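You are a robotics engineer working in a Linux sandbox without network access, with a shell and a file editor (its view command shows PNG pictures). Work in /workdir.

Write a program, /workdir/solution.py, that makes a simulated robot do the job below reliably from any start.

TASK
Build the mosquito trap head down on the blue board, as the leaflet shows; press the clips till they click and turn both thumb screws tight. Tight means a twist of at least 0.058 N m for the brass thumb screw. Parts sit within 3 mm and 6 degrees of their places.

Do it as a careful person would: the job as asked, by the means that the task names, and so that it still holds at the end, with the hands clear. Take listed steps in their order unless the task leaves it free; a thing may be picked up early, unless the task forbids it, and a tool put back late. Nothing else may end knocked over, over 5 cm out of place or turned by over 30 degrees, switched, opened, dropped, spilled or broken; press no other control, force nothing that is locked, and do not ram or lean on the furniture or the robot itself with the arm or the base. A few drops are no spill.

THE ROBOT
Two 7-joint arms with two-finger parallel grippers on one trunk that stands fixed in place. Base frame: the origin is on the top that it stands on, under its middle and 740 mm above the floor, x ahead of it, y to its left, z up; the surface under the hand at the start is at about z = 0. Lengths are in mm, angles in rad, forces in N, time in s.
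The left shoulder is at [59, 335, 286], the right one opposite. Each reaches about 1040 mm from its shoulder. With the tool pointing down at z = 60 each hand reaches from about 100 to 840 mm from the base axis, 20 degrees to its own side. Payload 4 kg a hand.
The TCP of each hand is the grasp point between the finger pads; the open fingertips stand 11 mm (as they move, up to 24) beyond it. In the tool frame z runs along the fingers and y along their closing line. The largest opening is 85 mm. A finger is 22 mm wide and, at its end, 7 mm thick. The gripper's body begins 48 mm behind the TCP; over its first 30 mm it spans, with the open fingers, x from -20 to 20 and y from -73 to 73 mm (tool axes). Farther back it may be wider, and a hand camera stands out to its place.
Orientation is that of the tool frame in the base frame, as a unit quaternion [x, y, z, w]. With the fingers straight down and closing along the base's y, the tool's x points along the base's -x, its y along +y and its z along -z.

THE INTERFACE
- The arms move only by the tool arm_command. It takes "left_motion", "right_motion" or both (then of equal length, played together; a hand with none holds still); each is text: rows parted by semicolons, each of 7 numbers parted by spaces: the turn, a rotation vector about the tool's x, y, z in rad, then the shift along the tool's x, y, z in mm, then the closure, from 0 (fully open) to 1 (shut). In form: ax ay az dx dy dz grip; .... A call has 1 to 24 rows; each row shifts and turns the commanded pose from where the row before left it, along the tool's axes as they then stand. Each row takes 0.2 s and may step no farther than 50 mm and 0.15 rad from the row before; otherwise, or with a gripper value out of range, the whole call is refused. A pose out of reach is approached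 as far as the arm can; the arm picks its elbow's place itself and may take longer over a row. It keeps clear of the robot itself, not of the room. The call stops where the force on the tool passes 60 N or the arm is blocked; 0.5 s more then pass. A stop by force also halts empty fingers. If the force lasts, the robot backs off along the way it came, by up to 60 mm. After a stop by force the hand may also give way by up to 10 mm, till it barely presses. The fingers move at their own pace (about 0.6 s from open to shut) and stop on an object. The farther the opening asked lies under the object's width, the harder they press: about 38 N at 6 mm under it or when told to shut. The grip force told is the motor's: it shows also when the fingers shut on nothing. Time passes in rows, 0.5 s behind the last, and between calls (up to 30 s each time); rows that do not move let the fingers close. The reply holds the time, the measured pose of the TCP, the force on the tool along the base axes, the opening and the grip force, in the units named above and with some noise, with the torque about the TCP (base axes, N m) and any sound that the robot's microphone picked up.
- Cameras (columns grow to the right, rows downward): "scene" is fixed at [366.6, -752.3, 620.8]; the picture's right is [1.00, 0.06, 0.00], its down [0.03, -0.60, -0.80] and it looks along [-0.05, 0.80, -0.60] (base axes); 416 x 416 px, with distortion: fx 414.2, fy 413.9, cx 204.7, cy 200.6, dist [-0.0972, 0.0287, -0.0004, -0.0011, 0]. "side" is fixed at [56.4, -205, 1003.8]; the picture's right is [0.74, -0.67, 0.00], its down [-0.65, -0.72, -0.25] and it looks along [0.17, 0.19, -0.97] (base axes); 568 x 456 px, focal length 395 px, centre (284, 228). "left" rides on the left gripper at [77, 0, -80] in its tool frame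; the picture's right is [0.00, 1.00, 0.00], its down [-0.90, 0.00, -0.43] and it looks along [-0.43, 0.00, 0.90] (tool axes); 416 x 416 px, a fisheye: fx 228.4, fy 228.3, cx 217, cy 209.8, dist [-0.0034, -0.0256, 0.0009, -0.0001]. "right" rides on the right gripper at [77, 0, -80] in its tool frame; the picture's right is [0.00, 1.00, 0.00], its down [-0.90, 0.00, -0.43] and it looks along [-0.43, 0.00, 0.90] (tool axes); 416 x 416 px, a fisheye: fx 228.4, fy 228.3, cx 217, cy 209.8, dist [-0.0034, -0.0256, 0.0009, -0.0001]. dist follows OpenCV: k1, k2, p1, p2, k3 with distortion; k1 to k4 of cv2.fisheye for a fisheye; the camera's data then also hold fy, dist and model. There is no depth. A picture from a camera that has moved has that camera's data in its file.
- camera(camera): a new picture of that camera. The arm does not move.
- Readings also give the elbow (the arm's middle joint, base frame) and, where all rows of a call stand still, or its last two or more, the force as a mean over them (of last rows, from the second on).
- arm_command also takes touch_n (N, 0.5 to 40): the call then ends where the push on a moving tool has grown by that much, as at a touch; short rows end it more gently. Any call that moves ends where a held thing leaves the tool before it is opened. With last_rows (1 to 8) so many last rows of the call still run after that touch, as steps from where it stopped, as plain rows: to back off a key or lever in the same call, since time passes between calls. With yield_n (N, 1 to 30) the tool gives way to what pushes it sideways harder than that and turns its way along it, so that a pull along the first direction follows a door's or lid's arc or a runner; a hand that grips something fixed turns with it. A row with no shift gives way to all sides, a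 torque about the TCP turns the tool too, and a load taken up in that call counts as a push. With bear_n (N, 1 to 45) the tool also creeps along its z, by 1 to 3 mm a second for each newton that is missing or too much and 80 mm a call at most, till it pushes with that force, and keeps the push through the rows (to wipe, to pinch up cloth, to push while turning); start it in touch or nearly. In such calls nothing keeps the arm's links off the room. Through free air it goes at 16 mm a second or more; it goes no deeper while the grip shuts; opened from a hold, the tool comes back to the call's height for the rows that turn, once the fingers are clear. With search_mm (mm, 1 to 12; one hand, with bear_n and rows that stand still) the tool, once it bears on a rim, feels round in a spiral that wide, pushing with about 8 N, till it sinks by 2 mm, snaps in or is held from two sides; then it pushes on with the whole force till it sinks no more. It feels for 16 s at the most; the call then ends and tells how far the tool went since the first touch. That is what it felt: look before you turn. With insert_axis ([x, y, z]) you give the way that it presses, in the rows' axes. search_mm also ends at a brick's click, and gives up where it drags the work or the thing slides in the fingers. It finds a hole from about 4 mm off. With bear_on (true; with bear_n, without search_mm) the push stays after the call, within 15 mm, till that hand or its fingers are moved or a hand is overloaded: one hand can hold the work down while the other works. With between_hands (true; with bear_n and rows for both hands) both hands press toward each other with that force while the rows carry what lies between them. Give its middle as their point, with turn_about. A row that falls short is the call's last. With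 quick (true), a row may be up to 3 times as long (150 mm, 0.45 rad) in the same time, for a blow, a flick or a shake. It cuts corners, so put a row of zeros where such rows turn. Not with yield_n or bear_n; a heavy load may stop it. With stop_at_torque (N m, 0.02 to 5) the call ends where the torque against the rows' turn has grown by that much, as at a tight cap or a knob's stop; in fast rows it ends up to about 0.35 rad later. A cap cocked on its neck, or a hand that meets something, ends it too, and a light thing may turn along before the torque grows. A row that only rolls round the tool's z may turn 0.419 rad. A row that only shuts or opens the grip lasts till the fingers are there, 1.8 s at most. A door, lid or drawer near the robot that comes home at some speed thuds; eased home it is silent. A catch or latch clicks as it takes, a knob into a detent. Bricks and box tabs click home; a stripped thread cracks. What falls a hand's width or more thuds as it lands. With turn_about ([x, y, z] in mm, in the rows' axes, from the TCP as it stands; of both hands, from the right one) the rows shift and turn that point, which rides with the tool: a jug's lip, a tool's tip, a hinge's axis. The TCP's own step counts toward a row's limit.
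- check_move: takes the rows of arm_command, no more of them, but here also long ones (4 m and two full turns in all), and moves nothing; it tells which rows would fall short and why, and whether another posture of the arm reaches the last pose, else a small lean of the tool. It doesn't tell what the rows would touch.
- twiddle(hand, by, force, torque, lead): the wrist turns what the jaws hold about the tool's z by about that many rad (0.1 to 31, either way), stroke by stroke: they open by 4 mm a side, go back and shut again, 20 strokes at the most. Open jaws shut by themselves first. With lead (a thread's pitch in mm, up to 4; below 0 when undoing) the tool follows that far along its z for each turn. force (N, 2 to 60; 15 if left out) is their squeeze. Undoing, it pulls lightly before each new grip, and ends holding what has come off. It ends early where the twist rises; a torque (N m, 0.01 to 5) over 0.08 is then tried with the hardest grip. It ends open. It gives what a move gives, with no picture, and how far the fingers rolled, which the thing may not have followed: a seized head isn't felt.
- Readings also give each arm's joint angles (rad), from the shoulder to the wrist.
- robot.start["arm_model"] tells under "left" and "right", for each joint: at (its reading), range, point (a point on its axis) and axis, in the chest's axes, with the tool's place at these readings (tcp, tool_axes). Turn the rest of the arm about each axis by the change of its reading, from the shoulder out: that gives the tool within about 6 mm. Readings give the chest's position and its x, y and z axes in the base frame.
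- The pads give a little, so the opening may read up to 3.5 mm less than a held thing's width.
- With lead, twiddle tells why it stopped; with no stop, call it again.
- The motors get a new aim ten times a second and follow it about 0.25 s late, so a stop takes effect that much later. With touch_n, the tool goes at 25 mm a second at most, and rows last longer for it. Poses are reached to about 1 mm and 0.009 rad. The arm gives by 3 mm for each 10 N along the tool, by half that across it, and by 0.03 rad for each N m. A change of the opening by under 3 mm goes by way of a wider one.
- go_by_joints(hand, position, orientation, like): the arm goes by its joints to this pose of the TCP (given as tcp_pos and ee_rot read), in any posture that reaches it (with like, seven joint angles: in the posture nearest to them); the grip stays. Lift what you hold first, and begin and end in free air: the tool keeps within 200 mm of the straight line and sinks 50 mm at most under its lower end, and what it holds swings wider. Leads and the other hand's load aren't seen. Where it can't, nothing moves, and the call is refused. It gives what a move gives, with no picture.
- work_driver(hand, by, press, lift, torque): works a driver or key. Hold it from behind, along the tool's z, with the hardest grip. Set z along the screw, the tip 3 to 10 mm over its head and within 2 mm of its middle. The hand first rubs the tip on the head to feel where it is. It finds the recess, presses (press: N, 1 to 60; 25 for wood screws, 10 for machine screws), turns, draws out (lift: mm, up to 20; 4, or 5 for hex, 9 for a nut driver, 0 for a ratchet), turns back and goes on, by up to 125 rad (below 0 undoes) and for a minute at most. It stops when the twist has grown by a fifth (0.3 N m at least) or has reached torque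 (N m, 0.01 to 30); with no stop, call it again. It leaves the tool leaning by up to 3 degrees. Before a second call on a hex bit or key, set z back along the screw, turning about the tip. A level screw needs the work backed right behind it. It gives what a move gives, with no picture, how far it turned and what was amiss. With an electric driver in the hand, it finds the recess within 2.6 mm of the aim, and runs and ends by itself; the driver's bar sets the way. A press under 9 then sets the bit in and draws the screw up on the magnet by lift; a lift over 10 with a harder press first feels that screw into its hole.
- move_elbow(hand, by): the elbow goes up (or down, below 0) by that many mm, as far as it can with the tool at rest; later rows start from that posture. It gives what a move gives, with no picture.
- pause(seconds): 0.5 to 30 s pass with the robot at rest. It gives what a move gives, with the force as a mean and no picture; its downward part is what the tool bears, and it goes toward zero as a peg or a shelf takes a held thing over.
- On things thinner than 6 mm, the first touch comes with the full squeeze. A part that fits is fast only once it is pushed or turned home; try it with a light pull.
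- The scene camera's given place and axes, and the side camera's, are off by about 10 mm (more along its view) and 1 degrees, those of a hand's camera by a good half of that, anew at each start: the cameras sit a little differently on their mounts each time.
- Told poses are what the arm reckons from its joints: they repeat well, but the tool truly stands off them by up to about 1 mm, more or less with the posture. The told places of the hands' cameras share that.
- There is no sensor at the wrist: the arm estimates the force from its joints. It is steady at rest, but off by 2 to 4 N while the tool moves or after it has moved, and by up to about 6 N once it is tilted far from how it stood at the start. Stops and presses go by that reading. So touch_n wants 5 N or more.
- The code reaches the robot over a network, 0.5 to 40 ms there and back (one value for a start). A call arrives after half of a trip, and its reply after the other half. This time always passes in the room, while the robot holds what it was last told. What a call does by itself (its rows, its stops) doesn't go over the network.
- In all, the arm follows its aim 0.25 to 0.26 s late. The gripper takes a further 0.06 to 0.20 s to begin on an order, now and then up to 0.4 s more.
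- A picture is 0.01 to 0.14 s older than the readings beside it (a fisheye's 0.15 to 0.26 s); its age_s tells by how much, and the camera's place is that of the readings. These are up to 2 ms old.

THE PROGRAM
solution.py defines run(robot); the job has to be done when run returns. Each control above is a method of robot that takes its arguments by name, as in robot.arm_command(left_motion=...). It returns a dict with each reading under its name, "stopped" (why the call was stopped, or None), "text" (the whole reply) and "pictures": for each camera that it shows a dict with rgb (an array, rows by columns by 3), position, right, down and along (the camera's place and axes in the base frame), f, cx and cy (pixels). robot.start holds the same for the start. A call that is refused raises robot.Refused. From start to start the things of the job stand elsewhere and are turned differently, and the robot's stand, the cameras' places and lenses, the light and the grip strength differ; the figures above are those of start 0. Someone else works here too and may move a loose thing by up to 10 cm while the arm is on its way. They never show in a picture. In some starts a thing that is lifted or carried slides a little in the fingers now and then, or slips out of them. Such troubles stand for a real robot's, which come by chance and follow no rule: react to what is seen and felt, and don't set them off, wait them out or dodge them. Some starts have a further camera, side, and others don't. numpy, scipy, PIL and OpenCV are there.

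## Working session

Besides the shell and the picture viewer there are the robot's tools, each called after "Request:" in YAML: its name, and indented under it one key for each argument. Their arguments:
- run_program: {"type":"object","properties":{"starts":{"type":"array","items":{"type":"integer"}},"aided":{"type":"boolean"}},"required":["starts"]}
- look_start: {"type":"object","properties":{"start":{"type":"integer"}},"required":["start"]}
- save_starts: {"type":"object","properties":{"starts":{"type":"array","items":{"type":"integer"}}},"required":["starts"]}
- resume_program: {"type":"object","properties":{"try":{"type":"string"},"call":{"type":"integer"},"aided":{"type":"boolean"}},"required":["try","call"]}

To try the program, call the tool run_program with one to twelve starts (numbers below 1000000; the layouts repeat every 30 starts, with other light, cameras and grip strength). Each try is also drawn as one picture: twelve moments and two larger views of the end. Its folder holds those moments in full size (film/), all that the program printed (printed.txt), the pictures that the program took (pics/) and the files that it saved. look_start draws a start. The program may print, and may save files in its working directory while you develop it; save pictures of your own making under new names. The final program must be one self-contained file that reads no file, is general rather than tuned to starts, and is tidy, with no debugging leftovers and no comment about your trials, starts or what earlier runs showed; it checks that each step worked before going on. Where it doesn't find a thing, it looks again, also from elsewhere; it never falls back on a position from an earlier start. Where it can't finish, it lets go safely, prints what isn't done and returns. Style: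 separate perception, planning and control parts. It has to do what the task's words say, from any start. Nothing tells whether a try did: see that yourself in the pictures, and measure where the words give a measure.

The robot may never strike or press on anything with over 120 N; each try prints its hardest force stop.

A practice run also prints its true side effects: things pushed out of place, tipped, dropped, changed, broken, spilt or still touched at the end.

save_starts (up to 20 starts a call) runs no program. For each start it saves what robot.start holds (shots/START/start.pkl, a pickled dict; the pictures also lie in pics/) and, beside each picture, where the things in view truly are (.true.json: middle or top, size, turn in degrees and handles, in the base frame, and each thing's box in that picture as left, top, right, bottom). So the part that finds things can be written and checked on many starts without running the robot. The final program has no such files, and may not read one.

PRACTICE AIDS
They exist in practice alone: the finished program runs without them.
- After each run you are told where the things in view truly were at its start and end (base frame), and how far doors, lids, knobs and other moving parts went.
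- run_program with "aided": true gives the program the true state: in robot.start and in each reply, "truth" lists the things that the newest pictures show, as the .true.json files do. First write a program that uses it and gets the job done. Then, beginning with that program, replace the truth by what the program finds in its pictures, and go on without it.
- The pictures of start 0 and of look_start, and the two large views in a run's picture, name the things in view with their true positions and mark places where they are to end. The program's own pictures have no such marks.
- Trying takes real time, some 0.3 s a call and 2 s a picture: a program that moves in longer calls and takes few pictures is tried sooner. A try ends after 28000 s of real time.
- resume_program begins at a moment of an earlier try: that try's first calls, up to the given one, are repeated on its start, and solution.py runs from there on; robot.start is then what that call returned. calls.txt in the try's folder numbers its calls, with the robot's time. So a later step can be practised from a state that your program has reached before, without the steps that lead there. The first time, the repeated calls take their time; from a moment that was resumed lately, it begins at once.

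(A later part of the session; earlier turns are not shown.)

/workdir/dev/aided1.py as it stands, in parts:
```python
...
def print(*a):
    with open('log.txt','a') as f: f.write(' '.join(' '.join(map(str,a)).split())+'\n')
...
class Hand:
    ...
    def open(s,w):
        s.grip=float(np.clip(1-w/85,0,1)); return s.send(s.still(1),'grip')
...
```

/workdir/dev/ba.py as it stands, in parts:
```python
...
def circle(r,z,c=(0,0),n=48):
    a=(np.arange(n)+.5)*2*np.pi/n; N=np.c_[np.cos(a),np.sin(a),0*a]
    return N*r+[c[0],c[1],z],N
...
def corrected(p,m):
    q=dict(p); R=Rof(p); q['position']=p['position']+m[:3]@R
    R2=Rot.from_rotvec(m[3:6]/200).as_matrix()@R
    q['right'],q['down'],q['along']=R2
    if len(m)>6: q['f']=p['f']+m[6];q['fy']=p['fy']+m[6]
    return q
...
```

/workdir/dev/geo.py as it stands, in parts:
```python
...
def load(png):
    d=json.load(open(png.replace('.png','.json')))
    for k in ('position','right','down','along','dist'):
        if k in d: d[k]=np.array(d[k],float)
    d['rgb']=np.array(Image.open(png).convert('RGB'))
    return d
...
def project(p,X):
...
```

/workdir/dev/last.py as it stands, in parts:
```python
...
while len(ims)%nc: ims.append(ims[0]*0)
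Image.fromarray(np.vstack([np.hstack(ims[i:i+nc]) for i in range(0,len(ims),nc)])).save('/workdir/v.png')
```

```bash
cd /workdir; grep -h CLICK runs/022_start[147]/log.txt | sed -E 's/^(CLICK \w+) .*\| (.*\|.*\|.*\|.*)$/\1 \2/' | cut -c1-120; echo; for s in 1 2 3 4 5 6 7 8; do echo "$s $(grep -c snap runs/022_start$s/log.txt) $(grep CLICK runs/022_start$s/log.txt | grep -v snap | cut -d' ' -f2 | tr '\n' ' ') | $(grep -v CLICK runs/022_start$s/log.txt| grep heard | cut -c1-30| tr '\n' ' ')"; done; sed -n '/== cover/,/== screw/p' runs/022_start5/log.txt | cut -c1-330; python - <<'EOF'
import json
for l in open('runs/022_start4/looks.txt'):
    d=json.loads(l)
    if 'dome' in d['tag'] or d['tag'] in('scene','placed disc'): print(d['tag'],d['clock'],d['p'],[t['centre'] for t in d['truth'] if 'dome' in t['name']])
EOF
grep -hE "^(hover|lifted)" runs/022_start*/log.txt | python -c "
import sys,re
for l in sys.stdin:
    m=re.findall(r'-?\d+\.?\d*',l.replace('np.float64',''))
    v=list(map(float,m))
    if len(v)<6 or max(map(abs,v[1:4]))>1.3 or v[5]>1.5 and v[0]>19 or v[5]>1.5 and v[0]<17: print(l.strip())
" | head -20
```

```text
CLICK cell 38.5/7.9 | 36.4/5.1 | 36.2/4.9 | 34.6/5.1 * snap
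CLICK disc 58.7/-0.2 | 57.7/-0.9 | 57.2/0.8 | 57.0/1.3 * snap
CLICK dome 66.5/2.0 | 65.9/3.0 | 65.7/4.0 | 64.7/4.2 * snap
CLICK post 79.1/0.1 | 78.0/1.2 | 77.8/2.3 | 76.9/2.1 * snap
CLICK post 77.9/0.1 | 77.7/1.1 | 77.6/1.9 | 76.9/3.1 * snap
CLICK housing 83.2/-1.2 | 82.4/-0.2 | 82.4/1.1 | 81.2/2.6 * snap
CLICK cage 168.6/0.6 | 168.2/1.1 | 168.0/4.6 | 167.9/7.0 * snap
CLICK plate 183.6/5.8 | 183.6/5.7 | 183.5/8.3 | 182.7/9.3 * snap
CLICK foot 187.4/0.9 | 186.5/0.2 | 185.8/1.3 | 184.9/0.1 * snap
CLICK foot 187.2/-0.1 | 186.4/-0.2 | 185.9/0.9 | 185.0/0.4 * snap
CLICK foot 186.3/0.0 | 186.3/0.2 | 185.4/1.5 | 184.6/3.1 * snap
CLICK foot 186.7/0.2 | 186.0/0.2 | 185.7/1.9 | 184.6/1.5 * snap
CLICK cell 38.9/6.8 | 38.4/9.1 | 36.6/6.2 | 35.0/7.2 * snap
CLICK disc 57.9/0.8 | 57.3/1.9 | 57.1/2.8 | 56.2/4.0 * snap
CLICK dome 66.6/-0.5 | 66.0/0.7 | 65.8/1.2 | 64.7/2.2 * snap
CLICK post 79.5/-0.1 | 78.4/-0.5 | 77.9/1.3 | 76.8/2.4 * snap
CLICK post 78.8/2.0 | 78.2/2.8 | 78.0/4.4 | 76.9/4.8 * snap
CLICK housing 83.0/-0.2 | 82.5/0.2 | 82.3/3.2 | 81.1/3.6 * snap
CLICK cage 168.0/0.0 | 167.8/3.7 | 167.7/4.3 | 167.8/6.2 * snap
CLICK plate 184.5/0.0 | 183.7/0.6 | 183.5/2.1 | 182.4/3.3 * snap
CLICK foot 186.9/0.2 | 185.9/-0.3 | 185.5/1.5 | 184.7/0.4 * snap
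CLICK foot 187.4/0.3 | 186.6/0.6 | 185.7/1.3 | 184.6/1.1 * snap
CLICK foot 187.4/0.0 | 186.5/-0.4 | 185.6/0.8 | 184.7/-0.6 * snap
CLICK foot 186.7/-0.4 | 185.6/0.5 | 185.3/2.3 | 184.8/1.7 * snap
CLICK cell 37.3/5.0 | 36.8/5.2 | 35.4/5.1 | 34.1/7.4 * snap
CLICK disc 58.7/-0.8 | 57.6/-1.4 | 57.4/0.9 | 56.3/1.0 * snap
CLICK dome 66.4/-1.4 | 66.0/-0.8 | 65.9/0.8 | 65.0/1.9 * snap
CLICK post 78.6/-0.1 | 78.1/1.8 | 78.0/2.2 | 77.0/4.9 * snap
CLICK post 78.4/-0.8 | 78.1/-0.1 | 77.9/1.8 | 76.8/3.6 * snap
CLICK housing 83.2/-1.2 | 82.5/0.2 | 82.4/1.5 | 81.4/3.1 * snap
CLICK cage 168.4/0.4 | 168.1/1.7 | 167.9/4.5 | 168.1/7.4 * snap
CLICK plate 184.6/-0.7 | 183.8/0.3 | 183.6/2.5 | 182.6/4.7 * snap
CLICK foot 187.4/0.5 | 186.2/0.1 | 185.7/1.7 | 184.9/1.9 * snap
CLICK foot 187.4/0.1 | 186.2/-0.2 | 185.7/2.0 | 184.7/0.6 * snap
CLICK foot 187.6/-0.5 | 186.4/-0.8 | 185.9/0.5 | 185.0/-0.3 * snap
CLICK foot 186.8/0.0 | 186.0/0.7 | 185.7/2.5 | 184.5/3.5 * snap

1 12  | 
2 12  | 
3 12  | 
4 12  | 
5 11 cage  | 
6 12  | 
7 12  | 
8 12  | 
== cover
194.4 r grip [ 279.1 -238.4 80.2] e [-0.9 -0.4 0.6] [ 0.2 -0.1 0. ] F [ 0.5 -1.8 3.5] w 30.0 24.2 el -329
lifted 30.0 (array([-0.1, 0. , 0.2]), -90.0, 0)
198.0 r travel [ 295.8 -115.3 192. ] e [ -4.2 -37.3 13.1] [-0.3 0.2 -0.1] F [ 1.1 -0.5 -0.9] w 20.3 0.1 el -322 ['stopped in row 7 (right hand): the held thing left the tool; the commanded pose is now the measured one']
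hover 20.3 (array([ -12.7, -74.1, -109.8]), -90.0, 6)
LOST
198.7 r go [ 295.3 -115.7 232.6] e [-0.5 -0.4 0.6] [-0. -0. -0.1] F [ 1.4 -0.1 -0.1] w 20.3 0.1 el -330
== screw
placed disc 61.2 [300.2, -78.7, 126.1] [[470.0, 42.0, 25.0]]
pre dome 65.7 [469.7, 42.1, 88.4] [[427.0, 66.0, 25.0]]
scene 65.7 [469.7, 42.1, 88.4] [[426.0, 67.0, 25.0]]
pre dome 67.7 [426.5, 65.7, 88.4] [[390.0, 88.0, 25.0]]
scene 67.7 [426.5, 65.7, 88.4] [[390.0, 88.0, 25.0]]
pre dome 69.5 [390.3, 87.5, 88.7] [[390.0, 88.0, 25.0]]
lifted dome 74.1 [389.7, 87.9, 68.4] [[390.0, 88.0, 52.0]]
hover dome 76.7 [300.4, -78.2, 97.7] [[301.0, -78.0, 81.0]]
placed dome 92.1 [300.6, -78.6, 134.5] [[300.0, -79.0, 52.0]]
hover 15.9 (array([-0.1, -0.7, -1.4]), -66.0, 4)
lifted 15.9 (array([-0.8, 0.6, 0.3]), -88.0, 4)
hover 15.9 (array([-0.6, 0.9, -0.5]), -88.0, 3)
hover 22.0 (array([0.4, 1.4, 0.1]), -90.0, 0)
hover 15.9 (array([-0.6, -0.4, -0.8]), -104.0, 2)
lifted 44.0 (array([0.3, 0.2, 1.9]), -94.0, 1)
hover 44.0 (array([0.6, 0.3, 1.6]), -94.0, 1)
hover 20.3 (array([ -12.7, -74.1, -109.8]), -90.0, 6)
hover 36.0 (array([-0.9, -0.5, -1.4]), -90.0, 0)
lifted 16.0 (array([-0.3, 0.2, 0. ]), -90.0, 2)
hover 16.0 (array([-0.1, 0.3, -0.1]), -90.0, 2)
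```

```bash
cd /workdir; cat > dev/data.py <<'EOF'
"pictures of aided runs with their tags and truth"
import glob,json,numpy as np
from geo import load
def looks(run):
    d=glob.glob(f'/workdir/runs/{run}')[0]
    fs=[f for f in sorted(glob.glob(d+'/pics/*.png'),key=lambda f:int(f.split('/')[-1].split('_')[0])) if '/000_' not in f]
    L=[json.loads(l) for l in open(d+'/looks.txt')]
    assert len(fs)==len(L),(len(fs),len(L))
    for f,l in zip(fs,L): l['file']=f
    return L
EOF
cd dev; python - <<'EOF'
from data import *
import cv2
from PIL import Image
L=looks('022_start2'); print(len(L))
ims=[]
for l in L:
    if l['tag'].startswith('lifted'): continue
    a=load(l['file'])['rgb'][100:340,97:337].copy(); cv2.putText(a,l['tag'],(2,12),0,.45,(255,255,0),1); ims.append(a)
ims=ims[:31]+ims[31:43]; nc=8
while len(ims)%nc: ims.append(ims[0]*0)
Image.fromarray(np.vstack([np.hstack(ims[i:i+nc]) for i in range(0,len(ims),nc)])).save('/workdir/v.png')
EOF
```

```text
65
```

View /workdir/v.png

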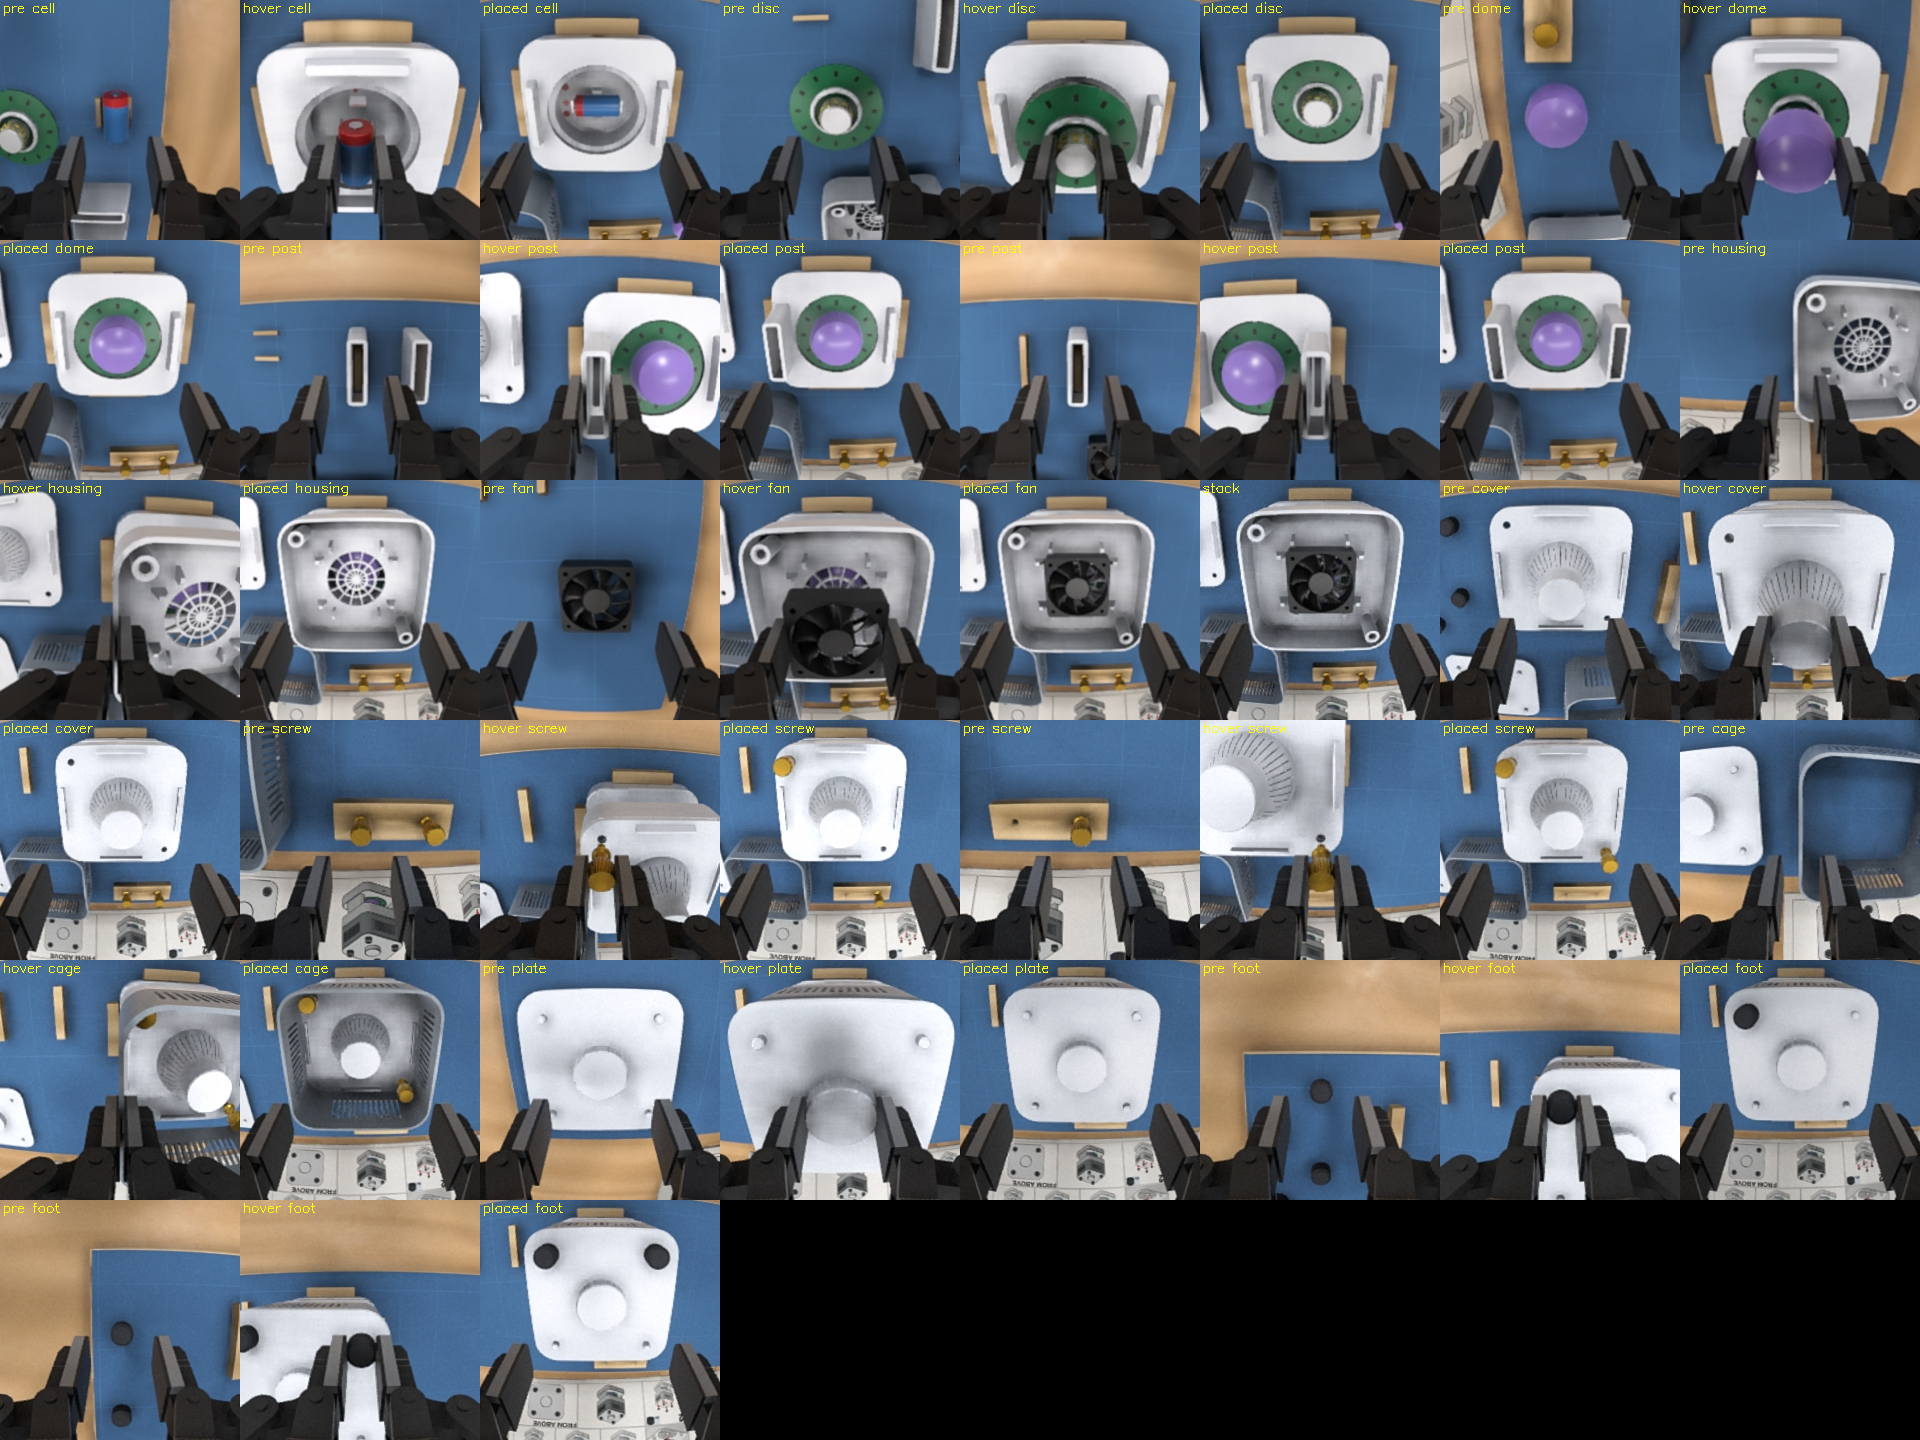

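```bash
mkdir -p /workdir/src; cd /workdir/dev; cat > fing.py <<'EOF'
from data import *
from ba import *
from PIL import Image
def tip(w): return 10.3+np.sqrt(57.15**2-(w/2-4.9)**2)-43
def toolview(p,m):
    "camera in tool frame"
    q=dict(p); q['position']=np.array([77,0,-80.]); a=np.radians(25.41)
    q['right']=np.array([0,1.,0]); q['down']=np.array([-np.cos(a),0,-np.sin(a)]); q['along']=np.array([-np.sin(a),0,np.cos(a)])
    return corrected(q,m)
if __name__=='__main__':
    m=np.load('mL.npy'); ims=[]
    import json
    for f,w in (('../runs/005_start0/pics/004_left.png',85.1),('../runs/011_start0/pics/135_left.png',70),('../runs/011_start0/pics/031_left.png',22),('../runs/011_start0/pics/075_left.png',26)):
        p=load(f); q=toolview(p,m)
        a=(255*(p['rgb']/255.)**.6).astype(np.uint8); K=5; a=cv2.resize(a,None,fx=K,fy=K,interpolation=cv2.INTER_CUBIC)
        def seg(A,B,c=(255,0,0)):
            for u in project(q,np.linspace(A,B,12)): cv2.circle(a,tuple(np.round((u+.5)*K-.5).astype(int).tolist()),1,c,-1)
        t=tip(w)
        for s in (-1,1):
            y=s*w/2
            seg([11,y,t],[11,y+7*s,t]); seg([11,y,t],[-11,y,t]); seg([-11,y,t],[-11,y,t-37.5]); seg([-11,y,t-37.5],[11,y,t-37.5]); seg([11,y,t],[11,y,t-37.5]); seg([11,y+7*s,t],[11,y+7*s,t-37.5])
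        seg([-20,-20,-48],[-20,20,-48],(0,255,0));seg([20,-20,-48],[20,20,-48],(0,255,255))
        ims.append(a[235*K:395*K,100*K:290*K])
    Image.fromarray(np.vstack([np.hstack(ims[:2]),np.hstack(ims[2:])])).save('../v.png')
    d=load('../runs/005_start0/pics/004_left.png'); print(d['down'],d['along'])
EOF
python fing.py
```

```text
[9.032e-01 7.000e-04 4.291e-01] [ 4.291e-01  4.000e-04 -9.032e-01]
```

View /workdir/v.png

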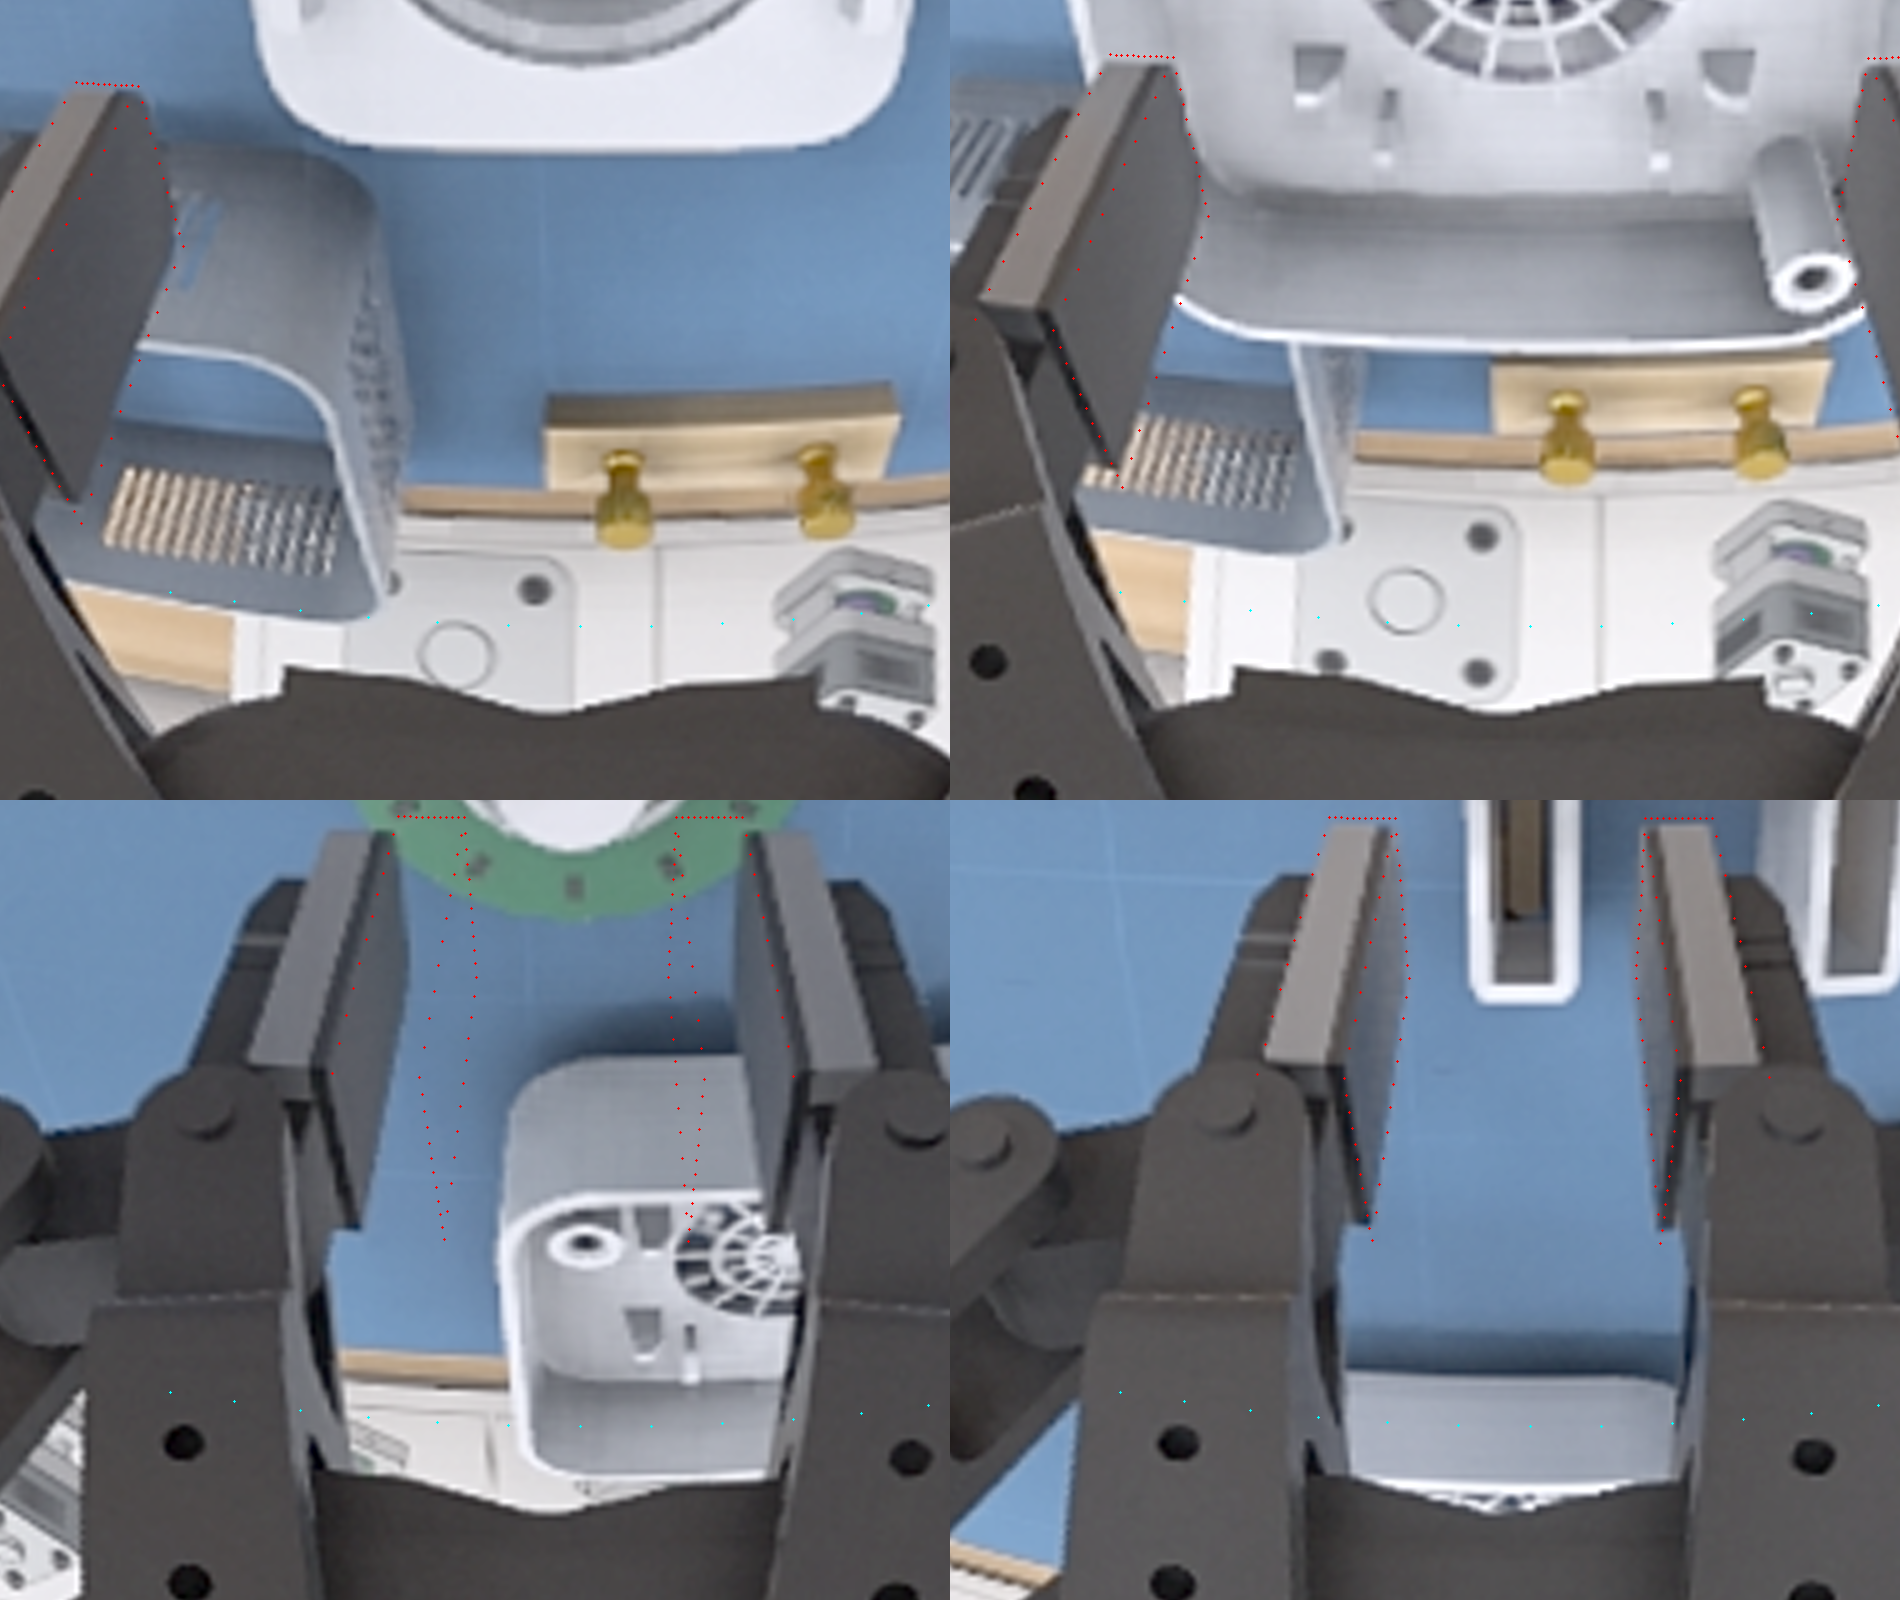

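```bash
cd /workdir; ls; ls dev src runs; cat dev/geo.py; cat dev/ba.py; cat dev/data.py; cat dev/fing.py
```

```text
big_left.png
big_right.png
big_scene.png
big_side.png
dev
m_scene.png
p_cage.png
p_cell.png
p_cover.png
p_disc.png
p_dome.png
p_fan.png
p_feet.png
p_head.png
p_housing.png
p_plate.png
p_posts.png
p_screws.png
pics
runs
shots
solution.py
src
start0
v.png
v0.png
v1.png
v2.png
dev:
aided1.py
ba.py
ba1.py
ba2.py
ba3.py
ctl0.py
ctl1.py
data.py
fing.py
geo.py
last.py
mL.npy
mR.npy
mont.py
t.py

runs:
003_start0
004_start0
005_start0
006_start0
007_start0
008_start0
009_start0
010_start0
011_start0
012_start0
013_start0
014_start0
015_start0
016_start0
017_start0
018_start0
019_start0
020_start1
020_start2
020_start3
020_start4
020_start5
020_start6
022_start1
022_start2
022_start3
022_start4
022_start5
022_start6
022_start7
022_start8

src:
import numpy as np, cv2, json, pickle
from PIL import Image
def load(png):
    d=json.load(open(png.replace('.png','.json')))
    for k in ('position','right','down','along','dist'):
        if k in d: d[k]=np.array(d[k],float)
    d['rgb']=np.array(Image.open(png).convert('RGB'))
    return d
def Rof(p):
    R=np.array([p['right'],p['down'],p['along']],float)
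    u,_,v=np.linalg.svd(R); return u@v
def project(p,X):
    X=np.asarray(X,float); sh=X.shape[:-1]
    c=(X.reshape(-1,3)-p['position'])@Rof(p).T
    m=p.get('model'); k=p.get('dist')
    if m=='fisheye':
        r=np.hypot(c[:,0],c[:,1])+1e-12; t=np.arctan2(r,c[:,2])
        td=t*(1+k[0]*t**2+k[1]*t**4+k[2]*t**6+k[3]*t**8)
        x,y=c[:,0]/r*td,c[:,1]/r*td
    else:
        x,y=c[:,0]/c[:,2],c[:,1]/c[:,2]
        if m=='radial':
            r2=x*x+y*y; s=1+k[0]*r2+k[1]*r2**2+k[4]*r2**3
            x,y=x*s+2*k[2]*x*y+k[3]*(r2+2*x*x), y*s+k[2]*(r2+2*y*y)+2*k[3]*x*y
    return np.stack([p['cx']+p['f']*x,p['cy']+p.get('fy',p['f'])*y],-1).reshape(*sh,2)
def ray(p,uv):
    uv=np.asarray(uv,float).reshape(-1,1,2)
    K=np.array([[p['f'],0,p['cx']],[0,p.get('fy',p['f']),p['cy']],[0,0,1]])
    m=p.get('model')
    if m=='fisheye': n=cv2.fisheye.undistortPoints(uv,K,np.array(p['dist']))
    else: n=cv2.undistortPoints(uv,K,np.array(p['dist']) if m else None)
    d=np.c_[n.reshape(-1,2),np.ones(len(n))]@Rof(p)
    return d/np.linalg.norm(d,axis=1,keepdims=True)
def onplane(p,uv,z):
    d=ray(p,uv); return p['position']+d*((z-p['position'][2])/d[:,2:3])
def tri(ps,uvs):
    A=np.zeros((3,3));b=np.zeros(3)
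    for p,uv in zip(ps,uvs):
        d=ray(p,uv)[0]; M=np.eye(3)-np.outer(d,d); A+=M;b+=M@p['position']
    return np.linalg.solve(A,b)
def warp(p,X,interp=cv2.INTER_CUBIC):
    uv=project(p,X).astype(np.float32)
    return cv2.remap(p['rgb'],uv[...,0],uv[...,1],interp)
def ortho(p,cx,cy,z,hx,hy,res):
    "top view: picture up = +x, picture left = +y"
    xs=cx+hx-(np.arange(int(2*hx/res))+.5)*res; ys=cy+hy-(np.arange(int(2*hy/res))+.5)*res
    X=np.stack(np.broadcast_arrays(xs[:,None],ys[None,:],z),-1)
    return warp(p,X)
"offline bundle adjustment: camera mount + part dimensions"
import glob,sys
from geo import *
from scipy.spatial.transform import Rotation as Rot
from scipy.optimize import least_squares
from scipy.ndimage import map_coordinates, gaussian_filter
def circle(r,z,c=(0,0),n=48):
    a=(np.arange(n)+.5)*2*np.pi/n; N=np.c_[np.cos(a),np.sin(a),0*a]
    return N*r+[c[0],c[1],z],N
def rrect(hx,hy,r,z,n=14,m=4,c=(0,0)):
    P=[];N=[]
    for k in range(4):
        a=k*np.pi/2; u=np.array([np.cos(a),np.sin(a),0]); v=np.array([-np.sin(a),np.cos(a),0])
        h,w=(hx,hy) if k%2==0 else (hy,hx)
        for t in (np.arange(n)+.5)/n*2-1: P.append(u*h+v*t*(w-r)); N.append(u)
        for t in (np.arange(m)+.5)/m*np.pi/2:
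            d=u*np.cos(t)+v*np.sin(t); P.append(u*(h-r)+v*(w-r)+d*r); N.append(d)
    return np.array(P)+[c[0],c[1],z],np.array(N)
def corrected(p,m):
    q=dict(p); R=Rof(p); q['position']=p['position']+m[:3]@R
    R2=Rot.from_rotvec(m[3:6]/200).as_matrix()@R
    q['right'],q['down'],q['along']=R2
    if len(m)>6: q['f']=p['f']+m[6];q['fy']=p['fy']+m[6]
    return q
def measure(p,P,N,reach,pol=0):
    uv=project(p,P); T=np.cross([0,0,1],N); t=project(p,P+T*.1)-uv; n=np.c_[t[:,1],-t[:,0]]; n/=np.linalg.norm(n,axis=1,keepdims=True)
    n*=np.sign(((project(p,P+N*.1)-uv)*n).sum(1))[:,None]
    s=np.arange(-reach,reach+.01,.25); Q=uv[:,None]+s[None,:,None]*n[:,None]
    im=p.setdefault('sm',cv2.GaussianBlur(p['rgb'].astype(np.float32),(0,0),.6))
    f=lambda Q: cv2.remap(im,Q[...,0].astype(np.float32),Q[...,1].astype(np.float32),cv2.INTER_CUBIC)
    d=f(Q+.5*n[:,None])-f(Q-.5*n[:,None])
    g=np.linalg.norm(d,axis=2)
    if pol: g=g*(d.sum(2)*pol<0)
    k=g.argmax(1); ok=(k>0)&(k<len(s)-1)&(g.max(1)>8); k=np.clip(k,1,len(s)-2); i=np.arange(len(k))
    a,b,c=g[i,k-1],g[i,k],g[i,k+1]; o=s[k]+.25*.5*(a-c)/(a-2*b+c-1e-9)
    return uv+n*o[:,None],n,ok
def solve(models,views,m0,reaches,fixm=False,pri=None):
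    "models: name->(param dict, fn->list of (P,N,pol)); views: list of (pic,[names])"
    keys=[(n,k) for n in models for k in models[n][0]]
    x=np.r_[m0,[models[n][0][k] for n,k in keys]]; nm=len(m0); x0=x.copy()
    def build(x):
        D={n:{} for n in models}
        for (n,k),v in zip(keys,x[nm:]): D[n][k]=v
        return D,{n:models[n][1](**D[n]) for n in models}
    for reach in reaches:
        D,C=build(x); obs=[]
        for p,names in views:
            q=corrected(p,x[:nm])
            obs.append([(n,j,*measure(q,P,N,reach,pol)) for n in names for j,(P,N,pol) in enumerate(C[n])]); p['sm']=q['sm']
        def res(x):
            D,C=build(x); out=[]
            for (p,_),ob in zip(views,obs):
                q=corrected(p,x[:nm])
                for n,j,uv,nn,ok in ob: out.append(((project(q,C[n][j][0])-uv)*nn).sum(1)[ok])
            out.append((x-x0)*.05); out.append((x-x0)[:nm]*(100 if fixm else 0))
            return np.concatenate(out)
        r=least_squares(res,x,loss='cauchy',f_scale=max(.35,reach/5),max_nfev=8); x=r.x
    D,C=build(x)
    print('mount',np.round(x[:nm],2),'med',np.median(abs(r.fun)).round(3))
    for n in D: print(n,{k:round(float(v),2) for k,v in D[n].items()})
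    return x[:nm],D,C
def pics(run,nums):
    return [load(glob.glob(f'../runs/{run}/pics/{i:03d}_*.png')[0]) for i in nums]
def draw(p,m,curves,at,half,n=540):
    q=corrected(p,m); at=np.array(at,float); a=at-q['position']; d=np.linalg.norm(a); a/=d
    r=np.array(q['right'])-a*np.dot(q['right'],a); r/=np.linalg.norm(r); dn=np.cross(a,r)
    t=np.linspace(-half,half,n); im=warp(q,at-t[:,None,None]*dn-t[None,:,None]*r).copy()
    for P,N,_ in curves:
        v=P-q['position']; v=v/(v@a)[:,None]*d
        for u,w in zip(-v@r,-v@dn): cv2.circle(im,(int(round((u/half+1)/2*(n-1))),int(round((w/half+1)/2*(n-1)))),1,(255,0,0),-1)
    return im
"pictures of aided runs with their tags and truth"
import glob,json,numpy as np
from geo import load
def looks(run):
    d=glob.glob(f'/workdir/runs/{run}')[0]
    fs=[f for f in sorted(glob.glob(d+'/pics/*.png'),key=lambda f:int(f.split('/')[-1].split('_')[0])) if '/000_' not in f]
    L=[json.loads(l) for l in open(d+'/looks.txt')]
    assert len(fs)==len(L),(len(fs),len(L))
    for f,l in zip(fs,L): l['file']=f
    return L
from data import *
from ba import *
from PIL import Image
def tip(w): return 10.3+np.sqrt(57.15**2-(w/2-4.9)**2)-43
def toolview(p,m):
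    "camera in tool frame"
    q=dict(p); q['position']=np.array([77,0,-80.]); a=np.radians(25.41)
    q['right']=np.array([0,1.,0]); q['down']=np.array([-np.cos(a),0,-np.sin(a)]); q['along']=np.array([-np.sin(a),0,np.cos(a)])
    return corrected(q,m)
if __name__=='__main__':
    m=np.load('mL.npy'); ims=[]
    import json
    for f,w in (('../runs/005_start0/pics/004_left.png',85.1),('../runs/011_start0/pics/135_left.png',70),('../runs/011_start0/pics/031_left.png',22),('../runs/011_start0/pics/075_left.png',26)):
        p=load(f); q=toolview(p,m)
        a=(255*(p['rgb']/255.)**.6).astype(np.uint8); K=5; a=cv2.resize(a,None,fx=K,fy=K,interpolation=cv2.INTER_CUBIC)
        def seg(A,B,c=(255,0,0)):
            for u in project(q,np.linspace(A,B,12)): cv2.circle(a,tuple(np.round((u+.5)*K-.5).astype(int).tolist()),1,c,-1)
        t=tip(w)
        for s in (-1,1):
            y=s*w/2
            seg([11,y,t],[11,y+7*s,t]); seg([11,y,t],[-11,y,t]); seg([-11,y,t],[-11,y,t-37.5]); seg([-11,y,t-37.5],[11,y,t-37.5]); seg([11,y,t],[11,y,t-37.5]); seg([11,y+7*s,t],[11,y+7*s,t-37.5])
        seg([-20,-20,-48],[-20,20,-48],(0,255,0));seg([20,-20,-48],[20,20,-48],(0,255,255))
        ims.append(a[235*K:395*K,100*K:290*K])
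    Image.fromarray(np.vstack([np.hstack(ims[:2]),np.hstack(ims[2:])])).save('../v.png')
    d=load('../runs/005_start0/pics/004_left.png'); print(d['down'],d['along'])
```

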